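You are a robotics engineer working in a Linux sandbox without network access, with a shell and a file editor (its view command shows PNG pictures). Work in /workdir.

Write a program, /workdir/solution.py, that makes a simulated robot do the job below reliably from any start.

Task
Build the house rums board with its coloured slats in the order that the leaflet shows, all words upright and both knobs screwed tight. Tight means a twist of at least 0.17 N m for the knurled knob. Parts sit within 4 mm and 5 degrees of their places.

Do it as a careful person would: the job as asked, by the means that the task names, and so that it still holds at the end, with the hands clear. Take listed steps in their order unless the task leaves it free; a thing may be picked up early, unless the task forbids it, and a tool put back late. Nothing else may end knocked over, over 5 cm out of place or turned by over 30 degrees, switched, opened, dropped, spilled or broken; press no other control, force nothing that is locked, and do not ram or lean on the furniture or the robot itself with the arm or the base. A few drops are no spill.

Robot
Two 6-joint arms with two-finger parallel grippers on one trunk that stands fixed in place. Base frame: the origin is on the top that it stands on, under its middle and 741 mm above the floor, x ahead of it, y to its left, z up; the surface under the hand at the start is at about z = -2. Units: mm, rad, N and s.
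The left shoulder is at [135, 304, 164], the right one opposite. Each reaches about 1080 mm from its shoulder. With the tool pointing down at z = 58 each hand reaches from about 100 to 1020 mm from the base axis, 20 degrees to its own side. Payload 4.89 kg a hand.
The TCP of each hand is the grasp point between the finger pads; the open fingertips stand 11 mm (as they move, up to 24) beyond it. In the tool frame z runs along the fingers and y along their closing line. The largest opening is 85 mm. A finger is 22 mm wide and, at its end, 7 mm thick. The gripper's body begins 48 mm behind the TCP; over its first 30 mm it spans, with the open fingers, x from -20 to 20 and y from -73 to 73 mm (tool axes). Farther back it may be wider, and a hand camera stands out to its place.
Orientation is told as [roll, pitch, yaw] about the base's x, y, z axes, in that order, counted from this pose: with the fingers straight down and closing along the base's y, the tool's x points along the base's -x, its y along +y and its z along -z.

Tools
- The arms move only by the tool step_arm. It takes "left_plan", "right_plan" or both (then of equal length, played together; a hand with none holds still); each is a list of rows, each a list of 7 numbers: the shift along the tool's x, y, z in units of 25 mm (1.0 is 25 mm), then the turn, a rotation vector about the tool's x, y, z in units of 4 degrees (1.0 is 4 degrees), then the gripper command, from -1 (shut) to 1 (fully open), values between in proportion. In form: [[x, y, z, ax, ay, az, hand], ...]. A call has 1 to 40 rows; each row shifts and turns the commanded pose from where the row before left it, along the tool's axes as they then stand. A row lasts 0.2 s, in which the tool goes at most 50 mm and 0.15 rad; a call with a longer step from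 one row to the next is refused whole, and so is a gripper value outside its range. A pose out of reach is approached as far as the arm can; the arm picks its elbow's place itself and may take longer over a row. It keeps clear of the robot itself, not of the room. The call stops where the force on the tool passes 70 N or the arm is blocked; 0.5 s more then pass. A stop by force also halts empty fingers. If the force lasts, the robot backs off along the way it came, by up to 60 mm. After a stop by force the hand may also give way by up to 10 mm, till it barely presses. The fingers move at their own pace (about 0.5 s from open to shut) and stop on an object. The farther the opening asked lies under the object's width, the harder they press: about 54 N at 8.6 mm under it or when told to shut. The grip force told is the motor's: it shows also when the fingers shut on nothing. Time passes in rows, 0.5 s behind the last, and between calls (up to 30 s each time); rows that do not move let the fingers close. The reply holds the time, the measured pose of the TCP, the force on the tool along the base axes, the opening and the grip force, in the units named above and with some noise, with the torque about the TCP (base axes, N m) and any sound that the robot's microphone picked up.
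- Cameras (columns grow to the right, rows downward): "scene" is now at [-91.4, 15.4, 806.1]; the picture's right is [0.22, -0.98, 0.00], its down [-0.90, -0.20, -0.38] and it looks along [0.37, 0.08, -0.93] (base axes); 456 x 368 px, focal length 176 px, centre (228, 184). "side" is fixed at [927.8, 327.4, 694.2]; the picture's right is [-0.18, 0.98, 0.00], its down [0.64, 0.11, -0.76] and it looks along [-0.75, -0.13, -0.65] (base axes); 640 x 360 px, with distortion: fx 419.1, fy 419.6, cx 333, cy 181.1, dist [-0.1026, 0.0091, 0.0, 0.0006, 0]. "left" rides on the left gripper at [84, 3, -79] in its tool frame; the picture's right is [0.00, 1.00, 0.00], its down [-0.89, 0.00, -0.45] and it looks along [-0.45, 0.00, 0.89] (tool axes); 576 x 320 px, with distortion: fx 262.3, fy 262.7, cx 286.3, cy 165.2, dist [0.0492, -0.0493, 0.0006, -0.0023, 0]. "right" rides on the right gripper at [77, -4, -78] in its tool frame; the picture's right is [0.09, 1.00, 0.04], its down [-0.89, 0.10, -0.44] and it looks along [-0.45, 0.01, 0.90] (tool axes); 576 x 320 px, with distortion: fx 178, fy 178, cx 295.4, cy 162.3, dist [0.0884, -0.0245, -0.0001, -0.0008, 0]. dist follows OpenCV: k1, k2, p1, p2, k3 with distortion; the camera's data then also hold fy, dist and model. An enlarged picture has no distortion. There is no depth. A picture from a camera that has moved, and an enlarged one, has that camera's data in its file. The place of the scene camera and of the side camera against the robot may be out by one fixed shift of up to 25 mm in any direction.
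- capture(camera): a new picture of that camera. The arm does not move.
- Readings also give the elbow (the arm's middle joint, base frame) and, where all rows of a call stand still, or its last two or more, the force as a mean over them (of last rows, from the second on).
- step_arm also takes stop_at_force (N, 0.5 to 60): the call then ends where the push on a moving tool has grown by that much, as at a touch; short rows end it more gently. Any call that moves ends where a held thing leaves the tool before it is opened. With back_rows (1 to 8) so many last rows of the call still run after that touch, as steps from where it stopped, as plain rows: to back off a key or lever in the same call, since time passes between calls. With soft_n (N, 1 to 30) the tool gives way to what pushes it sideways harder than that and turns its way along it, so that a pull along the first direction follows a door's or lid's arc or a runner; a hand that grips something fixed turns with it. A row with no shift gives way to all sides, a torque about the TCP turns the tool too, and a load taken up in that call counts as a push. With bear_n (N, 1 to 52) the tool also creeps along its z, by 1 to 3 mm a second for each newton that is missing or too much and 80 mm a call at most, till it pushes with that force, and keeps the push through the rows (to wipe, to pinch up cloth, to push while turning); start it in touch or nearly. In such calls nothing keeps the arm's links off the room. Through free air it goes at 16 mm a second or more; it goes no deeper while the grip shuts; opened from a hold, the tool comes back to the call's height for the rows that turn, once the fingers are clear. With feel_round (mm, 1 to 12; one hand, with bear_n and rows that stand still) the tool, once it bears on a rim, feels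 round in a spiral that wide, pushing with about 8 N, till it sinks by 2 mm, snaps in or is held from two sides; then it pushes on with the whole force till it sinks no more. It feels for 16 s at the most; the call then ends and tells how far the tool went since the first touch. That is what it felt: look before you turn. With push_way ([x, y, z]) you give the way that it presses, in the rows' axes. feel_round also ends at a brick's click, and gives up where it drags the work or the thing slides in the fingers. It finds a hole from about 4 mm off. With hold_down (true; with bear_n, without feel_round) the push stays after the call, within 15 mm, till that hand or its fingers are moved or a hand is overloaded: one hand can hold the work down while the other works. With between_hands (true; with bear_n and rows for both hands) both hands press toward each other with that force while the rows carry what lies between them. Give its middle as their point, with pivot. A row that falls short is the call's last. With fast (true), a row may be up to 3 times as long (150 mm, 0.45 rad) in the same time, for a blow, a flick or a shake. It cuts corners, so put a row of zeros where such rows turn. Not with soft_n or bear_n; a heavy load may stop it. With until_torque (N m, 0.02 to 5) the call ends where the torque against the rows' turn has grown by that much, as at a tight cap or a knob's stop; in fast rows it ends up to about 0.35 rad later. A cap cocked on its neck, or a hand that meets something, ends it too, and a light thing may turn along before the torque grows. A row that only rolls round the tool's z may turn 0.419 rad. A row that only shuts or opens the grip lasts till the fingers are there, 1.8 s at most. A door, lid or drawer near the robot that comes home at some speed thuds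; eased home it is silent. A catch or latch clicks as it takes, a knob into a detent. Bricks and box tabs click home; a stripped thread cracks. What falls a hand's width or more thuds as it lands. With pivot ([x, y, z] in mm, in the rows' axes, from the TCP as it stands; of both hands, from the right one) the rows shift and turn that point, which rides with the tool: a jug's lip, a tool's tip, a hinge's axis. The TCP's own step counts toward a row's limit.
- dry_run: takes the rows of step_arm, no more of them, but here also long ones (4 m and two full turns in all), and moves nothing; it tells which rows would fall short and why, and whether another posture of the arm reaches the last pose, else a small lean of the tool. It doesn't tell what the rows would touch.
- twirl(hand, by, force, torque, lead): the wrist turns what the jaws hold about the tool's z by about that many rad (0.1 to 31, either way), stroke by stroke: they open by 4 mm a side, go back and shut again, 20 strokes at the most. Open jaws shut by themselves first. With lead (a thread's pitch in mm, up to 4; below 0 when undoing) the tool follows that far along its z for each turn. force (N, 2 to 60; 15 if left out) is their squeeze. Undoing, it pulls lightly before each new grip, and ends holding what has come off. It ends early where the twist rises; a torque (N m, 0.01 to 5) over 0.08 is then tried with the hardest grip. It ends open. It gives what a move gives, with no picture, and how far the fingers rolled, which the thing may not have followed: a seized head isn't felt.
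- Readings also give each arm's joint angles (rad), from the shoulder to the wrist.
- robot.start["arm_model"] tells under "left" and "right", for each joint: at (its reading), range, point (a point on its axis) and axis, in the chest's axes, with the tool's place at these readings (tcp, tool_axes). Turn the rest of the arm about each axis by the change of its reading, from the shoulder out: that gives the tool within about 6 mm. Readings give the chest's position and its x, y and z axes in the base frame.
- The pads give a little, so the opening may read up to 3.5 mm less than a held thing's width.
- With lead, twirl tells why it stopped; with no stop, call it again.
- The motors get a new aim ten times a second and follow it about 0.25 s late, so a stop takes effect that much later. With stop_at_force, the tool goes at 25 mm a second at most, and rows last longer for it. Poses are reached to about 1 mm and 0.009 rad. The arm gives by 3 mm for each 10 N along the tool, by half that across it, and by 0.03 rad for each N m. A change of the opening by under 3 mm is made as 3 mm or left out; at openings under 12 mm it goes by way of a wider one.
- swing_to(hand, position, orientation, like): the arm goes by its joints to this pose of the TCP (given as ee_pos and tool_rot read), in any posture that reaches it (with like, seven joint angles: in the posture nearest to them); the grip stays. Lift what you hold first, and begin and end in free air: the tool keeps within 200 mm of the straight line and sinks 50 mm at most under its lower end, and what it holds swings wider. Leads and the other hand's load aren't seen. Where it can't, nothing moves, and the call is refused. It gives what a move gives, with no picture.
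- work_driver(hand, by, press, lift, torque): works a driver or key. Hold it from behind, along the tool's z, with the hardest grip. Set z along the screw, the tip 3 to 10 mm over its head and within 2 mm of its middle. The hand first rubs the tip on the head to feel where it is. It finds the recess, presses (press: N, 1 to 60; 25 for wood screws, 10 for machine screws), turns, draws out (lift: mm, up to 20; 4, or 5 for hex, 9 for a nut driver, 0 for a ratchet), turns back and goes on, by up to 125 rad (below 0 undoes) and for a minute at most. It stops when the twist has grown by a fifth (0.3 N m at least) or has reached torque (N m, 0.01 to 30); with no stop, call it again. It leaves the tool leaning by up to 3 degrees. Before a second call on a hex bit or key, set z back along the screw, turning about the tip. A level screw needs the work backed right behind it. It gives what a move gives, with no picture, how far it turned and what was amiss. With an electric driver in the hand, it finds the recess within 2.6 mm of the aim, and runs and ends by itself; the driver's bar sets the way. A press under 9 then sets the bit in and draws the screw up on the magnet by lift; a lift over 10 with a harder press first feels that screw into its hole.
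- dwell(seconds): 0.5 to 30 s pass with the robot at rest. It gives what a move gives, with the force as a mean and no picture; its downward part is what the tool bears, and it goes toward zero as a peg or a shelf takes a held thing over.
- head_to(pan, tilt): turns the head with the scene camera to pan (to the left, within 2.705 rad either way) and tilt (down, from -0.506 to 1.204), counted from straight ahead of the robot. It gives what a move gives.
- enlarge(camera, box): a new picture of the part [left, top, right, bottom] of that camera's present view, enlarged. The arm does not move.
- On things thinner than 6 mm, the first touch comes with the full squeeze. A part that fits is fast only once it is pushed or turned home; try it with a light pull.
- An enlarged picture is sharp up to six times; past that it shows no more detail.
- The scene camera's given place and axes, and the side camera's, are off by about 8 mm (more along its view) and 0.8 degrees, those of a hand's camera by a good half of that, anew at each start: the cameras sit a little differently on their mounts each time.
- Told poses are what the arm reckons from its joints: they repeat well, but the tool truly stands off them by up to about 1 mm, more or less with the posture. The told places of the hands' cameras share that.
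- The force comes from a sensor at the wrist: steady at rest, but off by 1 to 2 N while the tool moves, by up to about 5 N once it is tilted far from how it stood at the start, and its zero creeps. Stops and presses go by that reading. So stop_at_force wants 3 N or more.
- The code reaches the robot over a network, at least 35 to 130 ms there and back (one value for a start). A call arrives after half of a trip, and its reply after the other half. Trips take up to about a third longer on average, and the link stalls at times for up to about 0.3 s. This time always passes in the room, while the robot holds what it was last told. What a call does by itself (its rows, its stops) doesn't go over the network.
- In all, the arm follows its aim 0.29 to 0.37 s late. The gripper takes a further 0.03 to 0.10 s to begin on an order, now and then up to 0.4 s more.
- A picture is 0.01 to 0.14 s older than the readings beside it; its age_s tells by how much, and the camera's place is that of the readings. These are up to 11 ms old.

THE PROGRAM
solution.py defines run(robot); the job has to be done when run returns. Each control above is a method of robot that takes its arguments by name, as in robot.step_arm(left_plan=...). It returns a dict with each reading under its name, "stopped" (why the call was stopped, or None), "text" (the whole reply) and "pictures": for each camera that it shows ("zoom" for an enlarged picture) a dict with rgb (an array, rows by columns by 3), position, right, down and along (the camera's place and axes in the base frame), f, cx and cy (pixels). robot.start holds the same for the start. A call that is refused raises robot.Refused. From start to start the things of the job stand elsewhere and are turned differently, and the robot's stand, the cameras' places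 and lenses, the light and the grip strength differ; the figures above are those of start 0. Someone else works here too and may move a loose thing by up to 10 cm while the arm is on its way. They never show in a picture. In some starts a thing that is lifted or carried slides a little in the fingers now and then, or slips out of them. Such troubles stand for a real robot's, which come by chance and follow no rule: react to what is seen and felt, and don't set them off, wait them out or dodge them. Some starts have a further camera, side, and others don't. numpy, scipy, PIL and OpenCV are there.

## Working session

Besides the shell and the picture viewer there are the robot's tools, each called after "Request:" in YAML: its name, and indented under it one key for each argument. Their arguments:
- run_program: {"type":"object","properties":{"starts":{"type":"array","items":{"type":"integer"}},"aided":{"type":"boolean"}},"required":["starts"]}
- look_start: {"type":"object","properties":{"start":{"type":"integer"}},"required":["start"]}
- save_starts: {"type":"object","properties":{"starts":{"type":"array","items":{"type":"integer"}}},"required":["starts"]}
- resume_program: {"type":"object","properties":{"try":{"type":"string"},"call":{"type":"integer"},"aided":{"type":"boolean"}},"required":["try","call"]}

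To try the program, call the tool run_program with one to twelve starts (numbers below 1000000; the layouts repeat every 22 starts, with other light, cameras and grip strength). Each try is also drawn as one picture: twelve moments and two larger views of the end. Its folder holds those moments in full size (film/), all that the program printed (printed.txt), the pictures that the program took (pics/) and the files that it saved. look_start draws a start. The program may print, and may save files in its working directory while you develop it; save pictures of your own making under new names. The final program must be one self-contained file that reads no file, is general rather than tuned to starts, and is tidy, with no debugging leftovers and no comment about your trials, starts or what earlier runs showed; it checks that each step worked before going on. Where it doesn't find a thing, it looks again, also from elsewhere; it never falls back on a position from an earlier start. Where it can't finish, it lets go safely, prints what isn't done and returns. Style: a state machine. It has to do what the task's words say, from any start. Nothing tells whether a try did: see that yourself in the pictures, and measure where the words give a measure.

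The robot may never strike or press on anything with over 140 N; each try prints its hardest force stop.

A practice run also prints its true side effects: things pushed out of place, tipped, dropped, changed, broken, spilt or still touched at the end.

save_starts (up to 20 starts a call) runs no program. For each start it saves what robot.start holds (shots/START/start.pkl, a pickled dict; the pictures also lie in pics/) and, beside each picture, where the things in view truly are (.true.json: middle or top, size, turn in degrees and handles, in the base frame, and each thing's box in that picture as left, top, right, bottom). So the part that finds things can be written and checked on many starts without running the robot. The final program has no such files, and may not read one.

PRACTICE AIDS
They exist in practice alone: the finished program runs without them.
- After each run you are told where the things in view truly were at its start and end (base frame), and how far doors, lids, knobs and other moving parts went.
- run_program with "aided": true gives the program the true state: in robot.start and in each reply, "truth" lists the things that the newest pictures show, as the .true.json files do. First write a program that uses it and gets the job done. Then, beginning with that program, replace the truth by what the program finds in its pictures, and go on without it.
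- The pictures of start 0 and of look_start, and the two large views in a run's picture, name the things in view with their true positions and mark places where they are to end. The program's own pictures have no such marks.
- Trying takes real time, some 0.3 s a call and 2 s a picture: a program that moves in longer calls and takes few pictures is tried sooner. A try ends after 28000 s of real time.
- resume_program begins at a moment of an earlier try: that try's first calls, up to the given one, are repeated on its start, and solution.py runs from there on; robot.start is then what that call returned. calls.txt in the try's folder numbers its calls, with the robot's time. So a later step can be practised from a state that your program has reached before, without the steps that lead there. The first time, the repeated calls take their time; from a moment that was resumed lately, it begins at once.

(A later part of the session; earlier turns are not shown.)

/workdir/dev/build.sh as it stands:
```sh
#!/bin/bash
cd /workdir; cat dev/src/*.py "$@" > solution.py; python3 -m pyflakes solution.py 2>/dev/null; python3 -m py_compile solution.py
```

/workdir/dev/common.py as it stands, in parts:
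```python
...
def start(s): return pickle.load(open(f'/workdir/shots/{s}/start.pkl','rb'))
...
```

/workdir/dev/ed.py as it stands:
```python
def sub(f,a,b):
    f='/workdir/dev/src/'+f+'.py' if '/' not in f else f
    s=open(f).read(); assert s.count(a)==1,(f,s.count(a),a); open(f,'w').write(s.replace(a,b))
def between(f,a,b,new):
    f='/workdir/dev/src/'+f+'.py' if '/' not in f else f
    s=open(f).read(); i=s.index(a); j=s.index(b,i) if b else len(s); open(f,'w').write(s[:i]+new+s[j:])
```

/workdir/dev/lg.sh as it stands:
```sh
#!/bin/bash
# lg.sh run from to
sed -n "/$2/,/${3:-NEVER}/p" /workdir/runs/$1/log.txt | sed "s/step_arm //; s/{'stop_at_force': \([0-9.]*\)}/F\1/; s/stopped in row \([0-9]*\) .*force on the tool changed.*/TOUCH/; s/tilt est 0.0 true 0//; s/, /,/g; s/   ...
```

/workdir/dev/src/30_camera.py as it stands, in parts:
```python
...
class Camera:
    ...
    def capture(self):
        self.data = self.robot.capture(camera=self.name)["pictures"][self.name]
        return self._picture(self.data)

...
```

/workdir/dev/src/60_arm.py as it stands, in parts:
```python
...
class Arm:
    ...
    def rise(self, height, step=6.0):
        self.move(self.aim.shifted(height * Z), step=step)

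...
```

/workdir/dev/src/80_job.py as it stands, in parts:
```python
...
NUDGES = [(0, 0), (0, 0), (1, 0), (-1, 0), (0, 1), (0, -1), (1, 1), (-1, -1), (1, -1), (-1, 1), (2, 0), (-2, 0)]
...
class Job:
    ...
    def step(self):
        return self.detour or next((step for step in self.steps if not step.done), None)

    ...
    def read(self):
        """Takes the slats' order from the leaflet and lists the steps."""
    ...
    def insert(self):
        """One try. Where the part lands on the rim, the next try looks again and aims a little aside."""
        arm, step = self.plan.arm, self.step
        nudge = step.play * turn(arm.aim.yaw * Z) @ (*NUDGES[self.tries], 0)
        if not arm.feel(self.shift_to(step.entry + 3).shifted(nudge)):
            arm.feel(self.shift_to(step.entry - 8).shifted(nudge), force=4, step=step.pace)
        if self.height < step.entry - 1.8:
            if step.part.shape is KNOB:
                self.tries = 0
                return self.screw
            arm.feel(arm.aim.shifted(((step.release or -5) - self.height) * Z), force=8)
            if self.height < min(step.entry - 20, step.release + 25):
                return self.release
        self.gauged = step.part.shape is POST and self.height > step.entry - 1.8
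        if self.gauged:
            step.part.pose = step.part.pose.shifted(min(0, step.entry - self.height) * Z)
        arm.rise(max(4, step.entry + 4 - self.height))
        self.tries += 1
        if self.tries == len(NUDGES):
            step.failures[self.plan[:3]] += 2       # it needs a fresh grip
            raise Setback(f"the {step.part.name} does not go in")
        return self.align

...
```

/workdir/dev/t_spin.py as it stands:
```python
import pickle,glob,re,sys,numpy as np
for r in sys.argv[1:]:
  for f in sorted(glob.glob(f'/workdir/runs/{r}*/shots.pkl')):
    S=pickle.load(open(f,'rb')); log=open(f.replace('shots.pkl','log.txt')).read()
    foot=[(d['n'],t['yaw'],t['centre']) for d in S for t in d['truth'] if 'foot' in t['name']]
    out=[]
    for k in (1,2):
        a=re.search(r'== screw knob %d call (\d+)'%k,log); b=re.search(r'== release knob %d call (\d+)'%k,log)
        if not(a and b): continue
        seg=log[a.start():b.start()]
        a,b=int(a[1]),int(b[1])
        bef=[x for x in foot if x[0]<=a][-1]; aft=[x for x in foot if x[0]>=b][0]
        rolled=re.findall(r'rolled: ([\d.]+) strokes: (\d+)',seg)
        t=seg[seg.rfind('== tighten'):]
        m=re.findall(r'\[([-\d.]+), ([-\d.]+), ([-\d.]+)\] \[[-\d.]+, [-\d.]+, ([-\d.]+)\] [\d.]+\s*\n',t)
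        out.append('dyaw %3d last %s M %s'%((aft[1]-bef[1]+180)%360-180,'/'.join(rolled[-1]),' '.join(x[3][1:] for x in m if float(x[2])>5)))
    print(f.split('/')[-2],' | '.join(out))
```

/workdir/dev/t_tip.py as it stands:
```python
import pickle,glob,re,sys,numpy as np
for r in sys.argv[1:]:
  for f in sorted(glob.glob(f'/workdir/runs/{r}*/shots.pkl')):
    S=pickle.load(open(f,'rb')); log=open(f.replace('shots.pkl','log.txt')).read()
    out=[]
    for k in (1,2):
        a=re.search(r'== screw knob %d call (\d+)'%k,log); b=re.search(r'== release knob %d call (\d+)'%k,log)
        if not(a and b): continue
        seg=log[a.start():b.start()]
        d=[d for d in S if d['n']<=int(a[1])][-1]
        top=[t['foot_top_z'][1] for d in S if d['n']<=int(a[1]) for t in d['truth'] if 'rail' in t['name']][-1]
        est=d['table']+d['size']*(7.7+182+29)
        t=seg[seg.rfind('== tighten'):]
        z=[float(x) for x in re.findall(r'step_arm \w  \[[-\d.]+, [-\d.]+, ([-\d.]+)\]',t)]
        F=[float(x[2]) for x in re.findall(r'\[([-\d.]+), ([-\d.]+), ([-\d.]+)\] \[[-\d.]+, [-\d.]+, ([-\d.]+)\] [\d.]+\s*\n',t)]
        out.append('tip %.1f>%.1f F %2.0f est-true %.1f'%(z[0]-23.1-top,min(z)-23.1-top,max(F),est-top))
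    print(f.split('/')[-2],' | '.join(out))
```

Request:
run_program:
  starts: [8,18,46,56,66,67,68,69,70,71,72,73]
  aided: true

```text
start 8: the program ran to its end; ended at 973 s after 433 calls; force stops 0; side effects: none; picture: runs/037_start8/film.png
truly, at the start (base frame, mm): board foot middle [421.0, 142.0, 19.0], turned -120.0 degrees; grooved post middle [213.0, -94.0, 116.0], turned 75.0 degrees; grooved post middle [281.0, -112.0, 116.0], turned -105.0 degrees; coffee slat middle [386.0, 393.0, 20.0], turned 62.0 degrees; coconut slat middle [424.0, 373.0, 20.0], turned -118.0 degrees; mint slat middle [272.0, 454.0, 20.0], turned 62.0 degrees; hibiscus slat middle [310.0, 434.0, 20.0], turned 62.0 degrees; banana slat middle [348.0, 413.0, 20.0], turned -118.0 degrees; title rail middle [200.0, 134.0, 13.0], turned -77.0 degrees; knurled knob middle [369.0, -37.0, 8.0], turned 1.0 degrees; knurled knob middle [382.0, -215.0, 8.0], turned 58.0 degrees; slat block middle [348.0, 413.0, 6.0], turned -118.0 degrees; leaflet middle [673.0, 148.0, 133.0], turned -98.0 degrees; post block middle [247.0, -103.0, 16.0], turned -105.0 degrees
truly, at the end (base frame, mm): board foot middle [416.0, 155.0, 19.0], turned -133.0 degrees; grooved post middle [473.0, 217.0, 116.0], turned -134.0 degrees; grooved post middle [360.0, 94.0, 116.0], turned 47.0 degrees; coffee slat middle [415.0, 154.0, 54.0], turned 47.0 degrees; coconut slat middle [417.0, 155.0, 83.0], turned -133.0 degrees; mint slat middle [417.0, 155.0, 112.0], turned -133.0 degrees; hibiscus slat middle [416.0, 154.0, 142.0], turned 48.0 degrees; banana slat middle [416.0, 154.0, 171.0], turned -132.0 degrees; title rail middle [416.0, 155.0, 202.0], turned -133.0 degrees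; knurled knob middle [357.0, 91.0, 226.0], turned 10.0 degrees; knurled knob middle [476.0, 219.0, 226.0], turned -147.0 degrees
slat 3 other hand; The board is built.
calls 433 t 973 real 1479 cpu 108

start 18: the program ran to its end; ended at 876 s after 406 calls; force stops 0; side effects: none; picture: runs/037_start18/film.png
truly, at the start (base frame, mm): board foot middle [382.0, -14.0, 12.0], turned 78.0 degrees; grooved post middle [433.0, -238.0, 105.0], turned 82.0 degrees; grooved post middle [500.0, -247.0, 105.0], turned 84.0 degrees; mint slat middle [321.0, 244.0, 13.0], turned 93.0 degrees; coffee slat middle [280.0, 242.0, 13.0], turned 93.0 degrees; coconut slat middle [239.0, 239.0, 13.0], turned -87.0 degrees; banana slat middle [198.0, 237.0, 13.0], turned -87.0 degrees; hibiscus slat middle [362.0, 247.0, 13.0], turned 93.0 degrees; title rail middle [300.0, -229.0, 7.0], turned 97.0 degrees; knurled knob middle [470.0, -106.0, 2.0], turned 28.0 degrees; knurled knob middle [72.0, -221.0, 2.0], turned -80.0 degrees; leaflet middle [626.0, 44.0, 124.0], turned -89.0 degrees; post block middle [467.0, -242.0, 9.0], turned -98.0 degrees; slat block middle [280.0, 242.0, 0.0], turned -87.0 degrees
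truly, at the end (base frame, mm): board foot middle [382.0, -14.0, 12.0], turned 78.0 degrees; grooved post middle [398.0, 64.0, 105.0], turned -102.0 degrees; grooved post middle [366.0, -92.0, 105.0], turned 78.0 degrees; mint slat middle [382.0, -12.0, 46.0], turned 78.0 degrees; coffee slat middle [382.0, -14.0, 74.0], turned 78.0 degrees; coconut slat middle [382.0, -14.0, 101.0], turned -102.0 degrees; banana slat middle [382.0, -14.0, 129.0], turned -102.0 degrees; hibiscus slat middle [382.0, -14.0, 157.0], turned 78.0 degrees; title rail middle [382.0, -13.0, 187.0], turned 78.0 degrees; knurled knob middle [399.0, 68.0, 210.0], turned -6.0 degrees; knurled knob middle [365.0, -96.0, 210.0], turned -49.0 degrees
The board is built.
calls 406 t 876 real 1344 cpu 103

start 46: the program ran to its end; ended at 920 s after 420 calls; force stops 0; side effects: none; picture: runs/037_start46/film.png
truly, at the start (base frame, mm): board foot middle [364.0, 14.0, 13.0], turned -79.0 degrees; grooved post middle [399.0, -293.0, 111.0], turned 104.0 degrees; grooved post middle [468.0, -276.0, 111.0], turned 102.0 degrees; mint slat middle [374.0, 248.0, 14.0], turned 84.0 degrees; hibiscus slat middle [246.0, 261.0, 14.0], turned 84.0 degrees; coconut slat middle [289.0, 257.0, 14.0], turned 84.0 degrees; banana slat middle [332.0, 252.0, 14.0], turned -96.0 degrees; coffee slat middle [203.0, 265.0, 14.0], turned -96.0 degrees; title rail middle [170.0, -246.0, 7.0], turned -89.0 degrees; knurled knob middle [529.0, 48.0, 2.0], turned -67.0 degrees; knurled knob middle [539.0, -55.0, 2.0], turned 23.0 degrees; post block middle [433.0, -285.0, 10.0], turned -76.0 degrees; leaflet middle [704.0, 57.0, 115.0], turned -91.0 degrees; slat block middle [289.0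, 257.0, 0.0], turned -96.0 degrees
truly, at the end (base frame, mm): board foot middle [365.0, 13.0, 13.0], turned -80.0 degrees; grooved post middle [350.0, 96.0, 111.0], turned -81.0 degrees; grooved post middle [379.0, -69.0, 111.0], turned 99.0 degrees; mint slat middle [364.0, 14.0, 48.0], turned 100.0 degrees; hibiscus slat middle [365.0, 13.0, 77.0], turned 100.0 degrees; coconut slat middle [365.0, 13.0, 107.0], turned 100.0 degrees; banana slat middle [365.0, 13.0, 136.0], turned -80.0 degrees; coffee slat middle [365.0, 14.0, 165.0], turned -80.0 degrees; title rail middle [365.0, 14.0, 197.0], turned -80.0 degrees; knurled knob middle [350.0, 99.0, 221.0], turned 3.0 degrees; knurled knob middle [379.0, -72.0, 221.0], turned 150.0 degrees
The board is built.
calls 420 t 920 real 1383 cpu 107

start 56: the program ran to its end; ended at 961 s after 414 calls; force stops 0; side effects: none; picture: runs/037_start56/film.png
truly, at the start (base frame, mm): board foot middle [288.0, -2.0, 15.0], turned 88.0 degrees; grooved post middle [384.0, -135.0, 110.0], turned -92.0 degrees; grooved post middle [452.0, -134.0, 110.0], turned -89.0 degrees; hibiscus slat middle [267.0, 242.0, 16.0], turned 85.0 degrees; mint slat middle [184.0, 249.0, 16.0], turned 85.0 degrees; banana slat middle [350.0, 235.0, 16.0], turned 85.0 degrees; coconut slat middle [309.0, 239.0, 16.0], turned -95.0 degrees; coffee slat middle [226.0, 245.0, 16.0], turned -95.0 degrees; title rail middle [139.0, 30.0, 10.0], turned 80.0 degrees; knurled knob middle [463.0, 46.0, 4.0], turned -67.0 degrees; knurled knob middle [357.0, -244.0, 4.0], turned -140.0 degrees; leaflet middle [638.0, -25.0, 128.0], turned -96.0 degrees; post block middle [418.0, -134.0, 13.0], turned -89.0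 degrees
truly, at the end (base frame, mm): board foot middle [288.0, -1.0, 15.0], turned 87.0 degrees; grooved post middle [291.0, 79.0, 110.0], turned -93.0 degrees; grooved post middle [284.0, -82.0, 110.0], turned 88.0 degrees; hibiscus slat middle [288.0, -2.0, 49.0], turned 87.0 degrees; mint slat middle [288.0, -2.0, 78.0], turned 87.0 degrees; banana slat middle [288.0, 0.0, 106.0], turned 87.0 degrees; coconut slat middle [288.0, 0.0, 134.0], turned -93.0 degrees; coffee slat middle [288.0, 0.0, 163.0], turned -93.0 degrees; title rail middle [288.0, -2.0, 193.0], turned 87.0 degrees; knurled knob middle [291.0, 83.0, 216.0], turned -169.0 degrees; knurled knob middle [283.0, -86.0, 216.0], turned 174.0 degrees
The board is built.
calls 414 t 961 real 1389 cpu 106

start 66: the program ran to its end; ended at 1009 s after 432 calls; force stops 0; side effects: none; picture: runs/037_start66/film.png
truly, at the start (base frame, mm): board foot middle [329.0, 148.0, 18.0], turned 171.0 degrees; grooved post middle [304.0, -142.0, 112.0], turned 79.0 degrees; grooved post middle [371.0, -155.0, 112.0], turned -101.0 degrees; banana slat middle [323.0, 397.0, 19.0], turned -82.0 degrees; coffee slat middle [447.0, 414.0, 19.0], turned 98.0 degrees; coconut slat middle [488.0, 420.0, 19.0], turned 98.0 degrees; mint slat middle [364.0, 402.0, 19.0], turned -82.0 degrees; hibiscus slat middle [405.0, 408.0, 19.0], turned 98.0 degrees; title rail middle [33.0, 135.0, 12.0], turned 149.0 degrees; knurled knob middle [462.0, -12.0, 7.0], turned -138.0 degrees; knurled knob middle [215.0, 26.0, 7.0], turned -76.0 degrees; leaflet middle [658.0, 135.0, 133.0], turned -91.0 degrees; post block middle [338.0, -148.0, 15.0], turned -101.0 degrees
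truly, at the end (base frame, mm): board foot middle [329.0, 150.0, 18.0], turned 170.0 degrees; grooved post middle [408.0, 136.0, 112.0], turned 170.0 degrees; grooved post middle [249.0, 164.0, 112.0], turned -10.0 degrees; banana slat middle [327.0, 150.0, 52.0], turned 170.0 degrees; coffee slat middle [329.0, 150.0, 80.0], turned -10.0 degrees; coconut slat middle [328.0, 150.0, 108.0], turned -10.0 degrees; mint slat middle [328.0, 150.0, 136.0], turned 170.0 degrees; hibiscus slat middle [327.0, 150.0, 164.0], turned -10.0 degrees; title rail middle [329.0, 150.0, 195.0], turned 170.0 degrees; knurled knob middle [412.0, 135.0, 218.0], turned -48.0 degrees; knurled knob middle [246.0, 164.0, 218.0], turned -77.0 degrees
226 grasp slat 4 Setback: the left arm: stopped in row 6 (left hand): the held thing left the tool; the commanded pose is now the measured one
DROP slat from [364. 402.  50.] []
The board is built.
calls 432 t 1008 real 1499 cpu 123

start 67: the program ran to its end; ended at 998 s after 436 calls; force stops 0; side effects: none; picture: runs/037_start67/film.png
truly, at the start (base frame, mm): board foot middle [309.0, 111.0, 12.0], turned 75.0 degrees; grooved post middle [245.0, -95.0, 108.0], turned 72.0 degrees; grooved post middle [311.0, -116.0, 108.0], turned 75.0 degrees; mint slat middle [222.0, 405.0, 13.0], turned 88.0 degrees; hibiscus slat middle [306.0, 402.0, 13.0], turned -92.0 degrees; coffee slat middle [264.0, 404.0, 13.0], turned 88.0 degrees; banana slat middle [179.0, 406.0, 13.0], turned 88.0 degrees; coconut slat middle [348.0, 401.0, 13.0], turned -92.0 degrees; title rail middle [110.0, 65.0, 6.0], turned 81.0 degrees; knurled knob middle [81.0, -204.0, 1.0], turned -178.0 degrees; knurled knob middle [285.0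, -273.0, 1.0], turned 55.0 degrees; leaflet middle [553.0, 75.0, 115.0], turned -98.0 degrees; post block middle [278.0, -105.0, 9.0], turned -108.0 degrees
truly, at the end (base frame, mm): board foot middle [309.0, 111.0, 12.0], turned 75.0 degrees; grooved post middle [329.0, 190.0, 108.0], turned -105.0 degrees; grooved post middle [288.0, 32.0, 108.0], turned 75.0 degrees; mint slat middle [309.0, 111.0, 46.0], turned 75.0 degrees; hibiscus slat middle [309.0, 112.0, 75.0], turned 75.0 degrees; coffee slat middle [308.0, 110.0, 104.0], turned -105.0 degrees; banana slat middle [308.0, 111.0, 133.0], turned 75.0 degrees; coconut slat middle [309.0, 111.0, 161.0], turned 76.0 degrees; title rail middle [308.0, 111.0, 192.0], turned 75.0 degrees; knurled knob middle [286.0, 29.0, 216.0], turned -100.0 degrees; knurled knob middle [330.0, 193.0, 216.0], turned 51.0 degrees
slat 1 other hand; slat 4 other hand; The board is built.
calls 436 t 998 real 1401 cpu 110

start 68: the program ran to its end; ended at 884 s after 421 calls; force stops 0; side effects: none; picture: runs/037_start68/film.png
truly, at the start (base frame, mm): board foot middle [364.0, 14.0, 13.0], turned -79.0 degrees; grooved post middle [399.0, -293.0, 111.0], turned 104.0 degrees; grooved post middle [468.0, -276.0, 111.0], turned 102.0 degrees; mint slat middle [374.0, 248.0, 14.0], turned 84.0 degrees; hibiscus slat middle [246.0, 261.0, 14.0], turned 84.0 degrees; coconut slat middle [289.0, 257.0, 14.0], turned 84.0 degrees; banana slat middle [332.0, 253.0, 14.0], turned -96.0 degrees; coffee slat middle [203.0, 265.0, 14.0], turned -96.0 degrees; title rail middle [170.0, -246.0, 7.0], turned -89.0 degrees; knurled knob middle [529.0, 48.0, 2.0], turned -67.0 degrees; knurled knob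 middle [539.0, -55.0, 2.0], turned 23.0 degrees; leaflet middle [704.0, 57.0, 115.0], turned -91.0 degrees; post block middle [433.0, -285.0, 10.0], turned -76.0 degrees; slat block middle [289.0, 257.0, 0.0], turned -96.0 degrees
truly, at the end (base frame, mm): board foot middle [365.0, 14.0, 13.0], turned -80.0 degrees; grooved post middle [350.0, 96.0, 111.0], turned -80.0 degrees; grooved post middle [380.0, -69.0, 111.0], turned 99.0 degrees; mint slat middle [365.0, 14.0, 48.0], turned 100.0 degrees; hibiscus slat middle [365.0, 13.0, 77.0], turned 100.0 degrees; coconut slat middle [365.0, 14.0, 107.0], turned 100.0 degrees; banana slat middle [365.0, 13.0, 136.0], turned -80.0 degrees; coffee slat middle [365.0, 13.0, 165.0], turned -80.0 degrees; title rail middle [365.0, 15.0, 197.0], turned -80.0 degrees; knurled knob middle [350.0, 100.0, 220.0], turned 2.0 degrees; knurled knob middle [380.0, -72.0, 220.0], turned 150.0 degrees
The board is built.
calls 421 t 884 real 1342 cpu 107

start 69: the program ran to its end; ended at 878 s after 410 calls; force stops 0; side effects: none; picture: runs/037_start69/film.png
truly, at the start (base frame, mm): board foot middle [396.0, 71.0, 17.0], turned 41.0 degrees; grooved post middle [309.0, -211.0, 112.0], turned 116.0 degrees; grooved post middle [371.0, -180.0, 112.0], turned -64.0 degrees; mint slat middle [382.0, 378.0, 18.0], turned 78.0 degrees; hibiscus slat middle [341.0, 386.0, 18.0], turned 78.0 degrees; coconut slat middle [464.0, 360.0, 18.0], turned 78.0 degrees; banana slat middle [423.0, 369.0, 18.0], turned -102.0 degrees; coffee slat middle [300.0, 395.0, 18.0], turned -102.0 degrees; title rail middle [123.0, 186.0, 11.0], turned 93.0 degrees; knurled knob middle [215.0, -58.0, 6.0],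 turned -175.0 degrees; knurled knob middle [287.0, -61.0, 6.0], turned -150.0 degrees; slat block middle [382.0, 378.0, 4.0], turned -102.0 degrees; leaflet middle [659.0, 167.0, 121.0], turned -87.0 degrees; post block middle [340.0, -195.0, 14.0], turned -64.0 degrees
truly, at the end (base frame, mm): board foot middle [396.0, 72.0, 17.0], turned 41.0 degrees; grooved post middle [335.0, 18.0, 112.0], turned 41.0 degrees; grooved post middle [457.0, 125.0, 112.0], turned -139.0 degrees; mint slat middle [396.0, 72.0, 51.0], turned 41.0 degrees; hibiscus slat middle [396.0, 71.0, 80.0], turned 41.0 degrees; coconut slat middle [396.0, 71.0, 108.0], turned 41.0 degrees; banana slat middle [397.0, 71.0, 136.0], turned -139.0 degrees; coffee slat middle [396.0, 71.0, 165.0], turned -139.0 degrees; title rail middle [396.0, 71.0, 195.0], turned 42.0 degrees; knurled knob middle [332.0, 15.0, 219.0], turned 66.0 degrees; knurled knob middle [461.0, 127.0, 219.0], turned 5.0 degrees
The board is built.
calls 410 t 878 real 1273 cpu 105

start 70: the program ran to its end; ended at 1307 s after 607 calls; force stops 0; side effects: none; picture: runs/037_start70/film.png
truly, at the start (base frame, mm): board foot middle [330.0, 96.0, 18.0], turned -68.0 degrees; grooved post middle [351.0, -161.0, 117.0], turned 98.0 degrees; grooved post middle [422.0, -151.0, 117.0], turned -82.0 degrees; mint slat middle [422.0, 422.0, 19.0], turned -80.0 degrees; coffee slat middle [465.0, 429.0, 19.0], turned -80.0 degrees; coconut slat middle [378.0, 414.0, 19.0], turned 100.0 degrees; banana slat middle [335.0, 407.0, 19.0], turned -80.0 degrees; hibiscus slat middle [292.0, 399.0, 19.0], turned -80.0 degrees; title rail middle [127.0, 82.0, 12.0], turned 62.0 degrees; knurled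 knob middle [184.0, -153.0, 7.0], turned -152.0 degrees; knurled knob middle [507.0, 129.0, 7.0], turned -177.0 degrees; slat block middle [378.0, 414.0, 5.0], turned -80.0 degrees; leaflet middle [662.0, 66.0, 124.0], turned -89.0 degrees; post block middle [386.0, -156.0, 15.0], turned -82.0 degrees
truly, at the end (base frame, mm): board foot middle [329.0, 96.0, 18.0], turned -68.0 degrees; grooved post middle [298.0, 175.0, 118.0], turned -69.0 degrees; grooved post middle [362.0, 17.0, 118.0], turned 111.0 degrees; mint slat middle [330.0, 95.0, 54.0], turned 112.0 degrees; coffee slat middle [330.0, 96.0, 84.0], turned 112.0 degrees; coconut slat middle [330.0, 96.0, 113.0], turned -68.0 degrees; banana slat middle [330.0, 95.0, 143.0], turned 112.0 degrees; hibiscus slat middle [330.0, 96.0, 173.0], turned -68.0 degrees; title rail middle [331.0, 95.0, 205.0], turned 112.0 degrees; knurled knob middle [298.0, 178.0, 230.0], turned 173.0 degrees; knurled knob middle [364.0, 13.0, 229.0], turned 55.0 degrees
76 offer post 1 Setback: the left arm: stopped in row 5 (left hand): the held thing left the tool; the commanded pose is now the measured one
DROP post from [ 350. -162.  294.] [([511.0, -301.0, 9.0], -102.0, 90), ([422.0, -151.0, 117.0], -82.0, 0)]
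post 1 other hand; 311 insert slat 2 Setback: the slat does not go in
slat 2 table; 537 offer knob 2 Setback: the left arm: stopped in row 9 (left hand): the held thing left the tool; the commanded pose is now the measured one
DROP knob from [467.  76. 292.] [([296.0, 179.0, 229.0], 173.0, 0), ([529.0, 297.0, 7.0], -180.0, 0)]
The board is built.
calls 607 t 1307 real 1833 cpu 174

start 71: the program ran to its end; ended at 985 s after 439 calls; force stops 0; side effects: none; picture: runs/037_start71/film.png
truly, at the start (base frame, mm): board foot middle [170.0, 25.0, 17.0], turned -93.0 degrees; grooved post middle [346.0, -120.0, 118.0], turned 49.0 degrees; grooved post middle [401.0, -167.0, 118.0], turned -131.0 degrees; banana slat middle [289.0, 303.0, 18.0], turned 97.0 degrees; coffee slat middle [333.0, 308.0, 18.0], turned 97.0 degrees; coconut slat middle [201.0, 293.0, 18.0], turned 97.0 degrees; hibiscus slat middle [245.0, 298.0, 18.0], turned 97.0 degrees; mint slat middle [377.0, 313.0, 18.0], turned 97.0 degrees; title rail middle [402.0, 44.0, 11.0], turned -101.0 degrees; knurled knob middle [213.0, -367.0, 5.0], turned 69.0 degrees; knurled knob middle [347.0, -299.0, 5.0], turned 84.0 degrees; leaflet middle [632.0, -58.0, 123.0], turned -92.0 degrees; post block middle [373.0, -143.0, 14.0], turned -131.0 degrees
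truly, at the end (base frame, mm): board foot middle [170.0, 26.0, 17.0], turned -94.0 degrees; grooved post middle [175.0, 112.0, 118.0], turned -94.0 degrees; grooved post middle [164.0, -60.0, 118.0], turned 86.0 degrees; banana slat middle [169.0, 27.0, 53.0], turned 86.0 degrees; coffee slat middle [169.0, 26.0, 83.0], turned 86.0 degrees; coconut slat middle [169.0, 24.0, 113.0], turned 87.0 degrees; hibiscus slat middle [170.0, 25.0, 144.0], turned 87.0 degrees; mint slat middle [170.0, 26.0, 174.0], turned 87.0 degrees; title rail middle [169.0, 26.0, 206.0], turned -93.0 degrees; knurled knob middle [164.0, -64.0, 231.0], turned 3.0 degrees; knurled knob middle [175.0, 116.0, 231.0], turned -178.0 degrees
knob 1 table; The board is built.
calls 439 t 985 real 1425 cpu 116

start 72: the program ran to its end; ended at 972 s after 406 calls; force stops 0; side effects: none; picture: runs/037_start72/film.png
truly, at the start (base frame, mm): board foot middle [358.0, 99.0, 19.0], turned -87.0 degrees; grooved post middle [125.0, -171.0, 116.0], turned 74.0 degrees; grooved post middle [193.0, -191.0, 116.0], turned -106.0 degrees; banana slat middle [393.0, 386.0, 20.0], turned 95.0 degrees; coffee slat middle [307.0, 379.0, 20.0], turned 95.0 degrees; coconut slat middle [221.0, 371.0, 20.0], turned -85.0 degrees; hibiscus slat middle [264.0, 375.0, 20.0], turned 95.0 degrees; mint slat middle [350.0, 382.0, 20.0], turned -85.0 degrees; title rail middle [83.0, 138.0, 13.0], turned 146.0 degrees; knurled knob middle [353.0, -183.0, 7.0], turned -82.0 degrees; knurled knob middle [416.0, -56.0, 7.0], turned -71.0 degrees; leaflet middle [589.0, 113.0, 133.0], turned -93.0 degrees; slat block middle [307.0, 379.0, 6.0], turned -85.0 degrees; post block middle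 [159.0, -181.0, 16.0], turned -106.0 degrees
truly, at the end (base frame, mm): board foot middle [358.0, 99.0, 19.0], turned -87.0 degrees; grooved post middle [363.0, 16.0, 116.0], turned 92.0 degrees; grooved post middle [354.0, 182.0, 116.0], turned -87.0 degrees; banana slat middle [358.0, 98.0, 54.0], turned -87.0 degrees; coffee slat middle [358.0, 99.0, 83.0], turned -87.0 degrees; coconut slat middle [359.0, 98.0, 112.0], turned 93.0 degrees; hibiscus slat middle [359.0, 100.0, 142.0], turned 93.0 degrees; mint slat middle [359.0, 99.0, 171.0], turned 93.0 degrees; title rail middle [359.0, 99.0, 202.0], turned 93.0 degrees; knurled knob middle [363.0, 12.0, 226.0], turned 48.0 degrees; knurled knob middle [354.0, 186.0, 226.0], turned -6.0 degrees
The board is built.
calls 406 t 972 real 1430 cpu 105

start 73: the program ran to its end; ended at 887 s after 406 calls; force stops 0; side effects: none; picture: runs/037_start73/film.png
truly, at the start (base frame, mm): board foot middle [380.0, -54.0, 18.0], turned -117.0 degrees; grooved post middle [199.0, -316.0, 115.0], turned 83.0 degrees; grooved post middle [269.0, -325.0, 115.0], turned -97.0 degrees; coffee slat middle [411.0, 175.0, 19.0], turned -126.0 degrees; mint slat middle [307.0, 251.0, 19.0], turned -126.0 degrees; hibiscus slat middle [272.0, 276.0, 19.0], turned -126.0 degrees; coconut slat middle [342.0, 225.0, 19.0], turned 54.0 degrees; banana slat middle [376.0, 200.0, 19.0], turned -126.0 degrees; title rail middle [211.0, -87.0, 12.0], turned -87.0 degrees; knurled knob middle [341.0, -294.0, 7.0], turned 48.0 degrees; knurled knob middle [145.0, -124.0, 7.0], turned -99.0 degrees; leaflet middle [660.0, -19.0, 121.0], turned -96.0 degrees; slat block middle [342.0, 225.0, 5.0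], turned -126.0 degrees
truly, at the end (base frame, mm): board foot middle [380.0, -54.0, 18.0], turned -118.0 degrees; grooved post middle [419.0, 20.0, 115.0], turned -118.0 degrees; grooved post middle [342.0, -127.0, 115.0], turned 62.0 degrees; coffee slat middle [381.0, -53.0, 53.0], turned 62.0 degrees; mint slat middle [380.0, -53.0, 82.0], turned 62.0 degrees; hibiscus slat middle [381.0, -54.0, 111.0], turned -117.0 degrees; coconut slat middle [381.0, -53.0, 141.0], turned -117.0 degrees; banana slat middle [380.0, -54.0, 170.0], turned 63.0 degrees; title rail middle [381.0, -53.0, 201.0], turned -118.0 degrees; knurled knob middle [421.0, 24.0, 225.0], turned -130.0 degrees; knurled knob middle [340.0, -131.0, 225.0], turned 83.0 degrees
The board is built.
calls 406 t 887 real 1341 cpu 106
```

```bash
cd /workdir; cp -r dev/src dev/old/src_v6; python3 dev/t_spin.py 037; python3 dev/t_tip.py 037; grep -c "== tighten" runs/037*/log.txt | tr '\n' ' '; W=170 bash dev/lg.sh 037_start70 "== offer slat 2" "== recover" | grep -v "confirm\|refine foot\|search\|==" | head -34
```

```text
037_start18 dyaw   0 last 14.696/7 M .03 .23 .18 .07 .16 .35 .3 | dyaw   0 last 14.259/7 M .07 .11 .03 .11 .21 .28 .34 .27
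037_start46 dyaw  -1 last 1.379/3 M .06 .19 .09 .14 .31 .35 | dyaw   0 last 1.361/3 M 0.06 .11 .17 .19 .19 .09 .21 .25 .1 .28 .3
037_start56 dyaw  -1 last 10.489/6 M .03 .11 .17 .27 .4 | dyaw   0 last 10.28/6 M 0.02 .11 .2 .28 .38 .36
037_start66 dyaw  -1 last 8.482/5 M .0 .26 .36 .4 | dyaw   0 last 8.639/5 M .01 .28 .23 .16 .21 .4
037_start67 dyaw   0 last 1.082/3 M .01 .38 .46 | dyaw   0 last 0.768/2 M .01 .07 .1 .2 .16 .22 .31 .37
037_start68 dyaw  -1 last 1.449/3 M .02 .1 0.03 .22 .34 .35 | dyaw   0 last 1.449/3 M 0.07 0.02 .17 .17 .28 .22 .22 .2 .08 .3 .35
037_start69 dyaw   0 last 0.0/2 M .03 .23 .37 .4 | dyaw   0 last 0.122/2 M 0.01 .19 .32 .25 .18 .35
037_start70 dyaw   0 last 4.887/4 M 0.06 .31 .4 | dyaw   0 last 4.538/4 M .02 .1 .16 .27 .38 .53
037_start71 dyaw   0 last 2.234/3 M .02 .15 .06 .17 .34 .38 | dyaw  -1 last 2.234/3 M .0 .11 .09 .11 .19 .31 .29
037_start72 dyaw   0 last 7.522/5 M .06 .34 .5 | dyaw   0 last 7.976/5 M .02 .21 .31 .46
037_start73 dyaw   0 last 0.663/2 M .01 .27 .38 .5 | dyaw   0 last 0.663/2 M .0 .17 .36 .47
037_start8 dyaw  -3 last 2.217/3 M 0.01 .11 .15 .23 .32 .25 .14 .08 .29 | dyaw -10 last 1.885/3 M 0.02 .17 .14 .24 .24 .33 .16 .22 .29
037_start18 tip 5.0>1.4 F 16 est-true 0.9 | tip 4.4>1.2 F 16 est-true 0.9
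037_start46 tip 5.2>0.8 F 18 est-true 0.3 | tip 4.5>0.9 F 17 est-true 0.3
037_start56 tip 5.1>4.8 F 18 est-true 0.3 | tip 3.8>3.1 F 17 est-true 0.3
037_start66 tip 3.3>2.8 F 16 est-true -0.2 | tip 4.0>2.0 F 16 est-true -0.2
037_start67 tip 4.5>4.5 F 17 est-true 0.6 | tip 4.9>4.6 F 19 est-true 0.6
037_start68 tip 5.7>1.2 F 17 est-true 0.6 | tip 5.4>1.2 F 17 est-true 0.6
037_start69 tip 4.0>3.6 F 17 est-true 0.1 | tip 4.3>2.9 F 17 est-true 0.1
037_start70 tip 5.4>5.1 F 20 est-true 0.6 | tip 3.2>3.2 F 16 est-true 0.6
037_start71 tip 4.9>0.7 F 16 est-true 0.4 | tip 5.6>1.6 F 16 est-true 0.4
037_start72 tip 4.3>4.3 F 14 est-true 0.6 | tip 4.4>4.2 F 16 est-true 0.6
037_start73 tip 3.4>3.0 F 16 est-true -0.6 | tip 3.7>3.6 F 17 est-true -0.6
037_start8 tip 2.9>0.3 F 12 est-true -0.3 | tip 2.5>0.4 F 14 est-true -0.3
runs/037_start18/log.txt:2 runs/037_start46/log.txt:2 runs/037_start56/log.txt:2 runs/037_start66/log.txt:2 runs/037_start67/log.txt:2 runs/037_start68/log.txt:2 runs/037_start69/log.txt:2 runs/037_start70/log.txt:2 runs/037_start71/log.txt:2 runs/037_start72/log.txt:2 runs/037_start73/log.txt:2 runs/037_start8/log.txt:2  #211 l [284.9,58.2,296.7] [-0.002,-0.005,-1.195] [-0.1,-0.3,0.3] [0.03,-0.01,0.02] 6.8
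 inhand slat ['0.85','0.32'] moved [-3. 0.3 -6.4] [-0.2 7. -0.1] ERR [-0.7 0.2 6.8] yaw 0.4 tilt est 7.2 true 13 coff
 #214 l [338.6,75.9,299.7] [-0.007,0.12,-1.194] [-0.5,0.0,-0.7] [-0.02,-0.09,0.0] 6.8
 #215 l F5 [337.9,76.7,235.5] [-0.005,0.119,-1.194] [-0.2,0.3,-0.1] [-0.05,-0.05,0.02] 6.8
 inhand slat ['0.90','0.90','0.34'] moved [-2.5 0.3 -4.1] [0.1 5.1 0.1] ERR [-2. -0. 1.7] yaw -0.4 tilt est 5.2 true 6 coff
 #219 l F5 [338.2,75.8,238.0] [0.0,0.208,-1.194] [-0.1,0.4,-0.5] [-0.07,-0.04,0.02] 6.8
 #220 l F5 [338.1,75.9,235.8] [-0.002,0.206,-1.194] [0.3,0.1,-1.0] [-0.01,0.03,0.03] 6.8
 #221 l F4 [338.4,75.0,224.6] [-0.002,0.206,-1.194] [0.5,0.5,-0.1] [-0.08,0.04,0.06] 6.8
 #222 l F8 [338.2,74.3,158.1] [-0.002,0.195,-1.194] [0.2,0.6,0.4] [-0.16,-0.03,0.02] 6.8 TOUCH
 #223 l [337.6,76.1,236.9] [0.002,0.204,-1.194] [-0.1,0.8,-1.2] [-0.1,-0.02,0.01] 6.8
 #224 l F5 [337.6,75.0,238.1] [0.002,0.205,-1.192] [0.2,0.4,-0.9] [-0.05,0.01,0.01] 6.8
 inhand slat ['0.92','0.92','0.28'] moved [0. -0.1 0.2] [0. -0.1 -0.1] ERR [-2.2 0. 2.5] yaw -0.5 tilt est 0.3 true 1 coff
 #228 l F5 [337.9,75.8,235.7] [0.002,0.204,-1.194] [-0.1,0.4,-1.1] [-0.06,-0.02,0.02] 6.8
 #229 l F4 [337.6,76.0,224.5] [0.002,0.204,-1.192] [0.3,-0.2,-0.4] [0.01,0.03,0.04] 6.8
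 #230 l F8 [337.7,76.3,158.6] [0.002,0.203,-1.194] [0.2,-0.1,-0.1] [-0.09,-0.04,0.02] 6.8 TOUCH
 #231 l [337.1,76.5,236.9] [-0.003,0.213,-1.194] [0.3,-0.1,-1.2] [0.04,0.04,0.01] 6.8
 #232 l F5 [338.0,75.7,237.8] [-0.003,0.213,-1.194] [-0.1,0.2,-0.9] [-0.02,-0.02,0.0] 6.8
 inhand slat ['0.93','0.93','0.14'] moved [-0.1 0.2 1.5] [0. 0.1 0.] ERR [-2.5 0.1 3.9] yaw -0.5 tilt est 0.2 true 0 coff
 #236 l F5 [338.0,76.7,234.4] [-0.003,0.213,-1.194] [0.1,-0.3,-0.8] [0.04,0.0,0.03] 6.8
 #237 l F4 [337.3,77.5,223.2] [-0.003,0.213,-1.194] [1.1,-2.0,1.3] [0.03,0.03,0.03] 6.8
 #238 l F8 [337.6,76.8,159.0] [-0.003,0.206,-1.194] [1.6,-2.5,-2.1] [-0.29,-0.06,0.05] 6.8 TOUCH
 #239 l [337.0,78.5,235.1] [-0.003,0.206,-1.194] [0.2,0.5,-1.0] [-0.06,0.01,0.02] 6.8
 #240 l F5 [338.0,75.4,236.2] [-0.003,0.206,-1.194] [0.0,0.9,-0.9] [-0.12,-0.01,0.02] 6.8
 inhand slat ['0.93','0.93','0.08'] moved [0.2 -0. 1.1] [-0.1 -0.4 -0.] ERR [-1.6 0.7 4.3] yaw -0.5 tilt est 0.1 true 1 coff
 #244 l F5 [339.1,73.1,233.0] [-0.003,0.206,-1.194] [-0.1,0.6,-0.5] [-0.09,-0.02,0.03] 6.8
 #245 l F4 [338.2,73.9,222.2] [-0.002,0.206,-1.194] [0.7,-0.1,0.0] [-0.01,0.07,0.04] 6.8
 #246 l F8 [338.8,73.7,158.0] [0.002,0.194,-1.194] [0.1,0.3,0.2] [-0.09,-0.04,0.02] 6.8 TOUCH
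 #247 l [337.7,75.0,233.3] [-0.003,0.206,-1.194] [-0.2,0.4,-1.3] [-0.03,-0.03,0.0] 6.8
 #248 l F5 [337.9,76.3,235.5] [-0.003,0.206,-1.194] [0.4,0.3,-1.1] [-0.03,0.04,0.02] 6.8
 inhand slat ['0.93','0.94','0.07'] moved [-0.1 -0. 1.1] [-0. 0.3 -0.] ERR [-2.1 -0.1 5.6] yaw -0.5 tilt est 0.1 true 1 coff
 #252 l F5 [336.0,74.9,232.1] [-0.003,0.206,-1.194] [0.3,0.9,-0.9] [-0.1,0.02,0.03] 6.8
 #253 l F4 [336.4,75.2,220.6] [-0.003,0.206,-1.194] [0.1,0.2,-0.8] [0.0,-0.05,0.04] 6.8
 #254 l F8 [336.2,74.7,158.8] [0.003,0.202,-1.188] [2.0,0.1,-0.3] [-0.09,-0.18,0.05] 6.8 TOUCH
 #255 l [335.7,75.2,233.2] [0.0,0.206,-1.19] [0.2,0.6,-1.5] [-0.06,0.02,0.02] 6.8
```

```bash
cd /workdir && grep -A3 "== release knob 2" runs/037_start71/log.txt | cut -c1-150; cat > solution.py <<'E'
import numpy as np
def run(robot):
    h=min(('left','right'),key=lambda h:robot.start[h+'_ee_pos'][2]); P=h+'_plan'; at=robot.start[h+'_ee_pos']
    def foot():
        T=robot.capture(camera='scene')['truth']+robot.capture(camera=h)['truth']
        return [t['yaw'] for t in T if 'foot' in t['name']][:1], min([t for t in T if 'knob' in t['name']],key=lambda t:np.linalg.norm(np.subtract(t['centre'],at)))['yaw']
    def show(tag,r): print(r[h+'_ee_pos'][2],r[h+'_force'][2],r[h+'_moment'][2],r[h+'_width'],*foot(),end='; ')
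    r=robot.step_arm(**{P:[[0,0,-.12,0,0,0,0]]+[[0,0,0,0,0,-5,0]]*2}); show('back',r)
    r=robot.step_arm(**{P:[[0,0,0,0,0,0,-1]]}); show('shut',r); print(r[h+'_gripper_force'])
    for i in range(22):
        r=robot.step_arm(**{P:[[0,0,0,0,0,.36,-1]]*2+[[0,0,0,0,0,0,-1]]}); show('turn',r)
E
```

```text
== release knob 2 call 425 t 967
   #426 step_arm r  [174.7, 115.7, 249.7] [0.002, -0.005, 2.194] [-0.2, 0.1, -0.5] [0.02, -0.05, -0.02] 43.9
   #427 step_arm r  [174.4, 115.5, 289.4] [0.0, -0.005, 2.194] [-0.4, -0.2, -1.0] [0.05, -0.08, -0.05] 43.9
== check knob 2 call 427 t 969
```

Request:
resume_program:
  try: "037_start71"
  call: 426
  aided: true

```text
start 71: the program ran to its end; ended at 1002 s after 72 calls; force stops 0; side effects: board knob is still touched; picture: runs/038_start71/film.png
truly, at the start (base frame, mm): board foot middle [170.0, 25.0, 17.0], turned -93.0 degrees; grooved post middle [346.0, -120.0, 118.0], turned 49.0 degrees; grooved post middle [401.0, -167.0, 118.0], turned -131.0 degrees; banana slat middle [289.0, 303.0, 18.0], turned 97.0 degrees; coffee slat middle [333.0, 308.0, 18.0], turned 97.0 degrees; coconut slat middle [201.0, 293.0, 18.0], turned 97.0 degrees; hibiscus slat middle [245.0, 298.0, 18.0], turned 97.0 degrees; mint slat middle [377.0, 313.0, 18.0], turned 97.0 degrees; title rail middle [402.0, 44.0, 11.0], turned -101.0 degrees; knurled knob middle [213.0, -367.0, 5.0], turned 69.0 degrees; knurled knob middle [347.0, -299.0, 5.0], turned 84.0 degrees; leaflet middle [632.0, -58.0, 123.0], turned -92.0 degrees; post block middle [373.0, -143.0, 14.0], turned -131.0 degrees
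truly, at the end (base frame, mm): board foot middle [170.0, 25.0, 17.0], turned -94.0 degrees; grooved post middle [175.0, 111.0, 118.0], turned -95.0 degrees; grooved post middle [163.0, -61.0, 118.0], turned 85.0 degrees; banana slat middle [170.0, 26.0, 53.0], turned 86.0 degrees; coffee slat middle [170.0, 25.0, 83.0], turned 86.0 degrees; coconut slat middle [170.0, 24.0, 113.0], turned 86.0 degrees; hibiscus slat middle [169.0, 24.0, 144.0], turned 86.0 degrees; mint slat middle [169.0, 25.0, 174.0], turned 86.0 degrees; title rail middle [168.0, 24.0, 207.0], turned -94.0 degrees; knurled knob middle [162.0, -66.0, 231.0], turned 3.0 degrees; knurled knob middle [175.0, 114.0, 232.0], turned 179.0 degrees; slat block middle [289.0, 303.0, 4.0], turned -83.0 degrees; post block middle [373.0, -143.0, 14.0], turned -131.0 degrees
252.2 -0.7 -0.05 43.9 [-94.0] -178.0; 252.3 0.0 -0.03 24.8 [-94.0] -178.0; 32.8
252.5 -0.6 0.35 24.8 [-94.0] -179.0; 252.4 -0.3 0.33 24.8 [-94.0] -179.0; 252.8 -0.8 0.29 24.8 [-94.0] -179.0; 252.6 -0.2 0.25 25.2 [-94.0] -180.0; 252.7 -0.8 0.16 25.2 [-94.0] -180.0; 252.7 -0.2 0.2 25.2 [-94.0] -180.0; 252.8 -0.4 0.17 25.2 [-94.0] -180.0; 252.9 -0.6 0.15 24.8 [-94.0] -180.0; 253.0 0.2 0.09 24.8 [-94.0] -180.0; 252.9 -0.5 0.1 24.8 [-94.0] -180.0; 253.1 -0.7 0.21 24.8 [-94.0] 180.0; 253.2 -0.6 0.32 24.8 [-94.0] 180.0; 253.1 -0.3 0.33 24.8 [-94.0] 179.0; 253.1 -0.4 0.27 24.8 [-94.0] 179.0; 253.1 -0.5 0.26 25.2 [-94.0] 179.0; 253.2 -0.5 0.25 25.2 [-94.0] 179.0; 253.3 -0.4 0.21 25.2 [-94.0] 179.0; 253.3 -0.7 0.17 25.2 [-94.0] 179.0; 253.3 0.2 0.09 25.2 [-94.0] 179.0; 253.3 -0.2 0.04 24.8 [-94.0] 179.0; 253.2 -0.4 0.1 24.8 [-94.0] 179.0; 253.1 -0.5 0.21 24.8 [-94.0] 179.0;
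```

```bash
cd /workdir; cat > /tmp/e.py <<'E'
import sys; sys.path.insert(0,'/workdir/dev')
from ed import *
F='80_job'
sub(F,'''        arm.rise(max(4, step.entry + 4 - self.height))
        self.tries += 1
        if self.tries == len(NUDGES):
''','''        self.tries += 1 if self.height > step.entry - 40 else 5     # deep in, it is hardly the aim that is amiss
        arm.rise(max(4, step.entry + 4 - self.height))
        if self.tries >= len(NUDGES):
''')
E
python3 /tmp/e.py; bash dev/build.sh; awk 'length>120' solution.py | wc -l; awk 'length>125' solution.py | cut -c1-80; sed -n 1,30p solution.py; python3 -m pyflakes --version; python3 - <<'E'
import re,ast
s=open('/workdir/solution.py').read(); t=ast.parse(s)
names=[n.name for n in ast.walk(t) if isinstance(n,(ast.FunctionDef,ast.ClassDef))]+[x.id for n in t.body if isinstance(n,ast.Assign) for x in ast.walk(n) if isinstance(x,ast.Name) and isinstance(x.ctx,ast.Store)]+[(a.asname or a.name) for n in t.body if isinstance(n,(ast.Import,ast.ImportFrom)) for a in n.names]+[n.attr for n in ast.walk(t) if isinstance(n,ast.Attribute) and isinstance(n.ctx,ast.Store)]
print([n for n in set(names) if len(re.findall(r'\b'+n+r'\b',s))<2])
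E
bash dev/build.sh dev/h_debug.py
```

```text
13
    balls = [(edge * x, side * (opening / 2 + y), z - back, r) for x, y, z, r in
        return bench.missing & {bench.foot, *((step.part, step.part.holder) if s
        self.steps += [KnobStep(bench, knob, f"knob {index + 1}", bench.posts[in
            self.bench.refine(part, [*views[:-1], head], spread, (3, 2, 1), pads
"""Builds the house rums board: two posts, five slats in the leaflet's order, the rail, two knobs.

Every part is a small solid model whose edges are matched to the pictures. The head camera gives
the rough places, the hand cameras the exact ones. One arm works at a time while the other stands
upright, out of the way. The job itself is the state machine in class Job. Units: mm, rad, N.
"""
import itertools
from collections import Counter, namedtuple
from contextlib import suppress
from copy import copy

import cv2
import numpy as np
from scipy import ndimage
from scipy.optimize import linear_sum_assignment
from scipy.spatial.distance import cdist
from scipy.spatial.transform import Rotation

# ------------------------------------------------------------------------------------ geometry

X, Y, Z = np.eye(3)
DOWN = np.diag([-1.0, 1.0, -1.0])       # the tool's axes with the fingers straight down
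CUBE_TURNS = Rotation.create_group("O").as_matrix().round()


def first(items):
    return items[0]


def turn(vector):
['__matmul__', '__call__']
python3.13: No module named pyflakes
```

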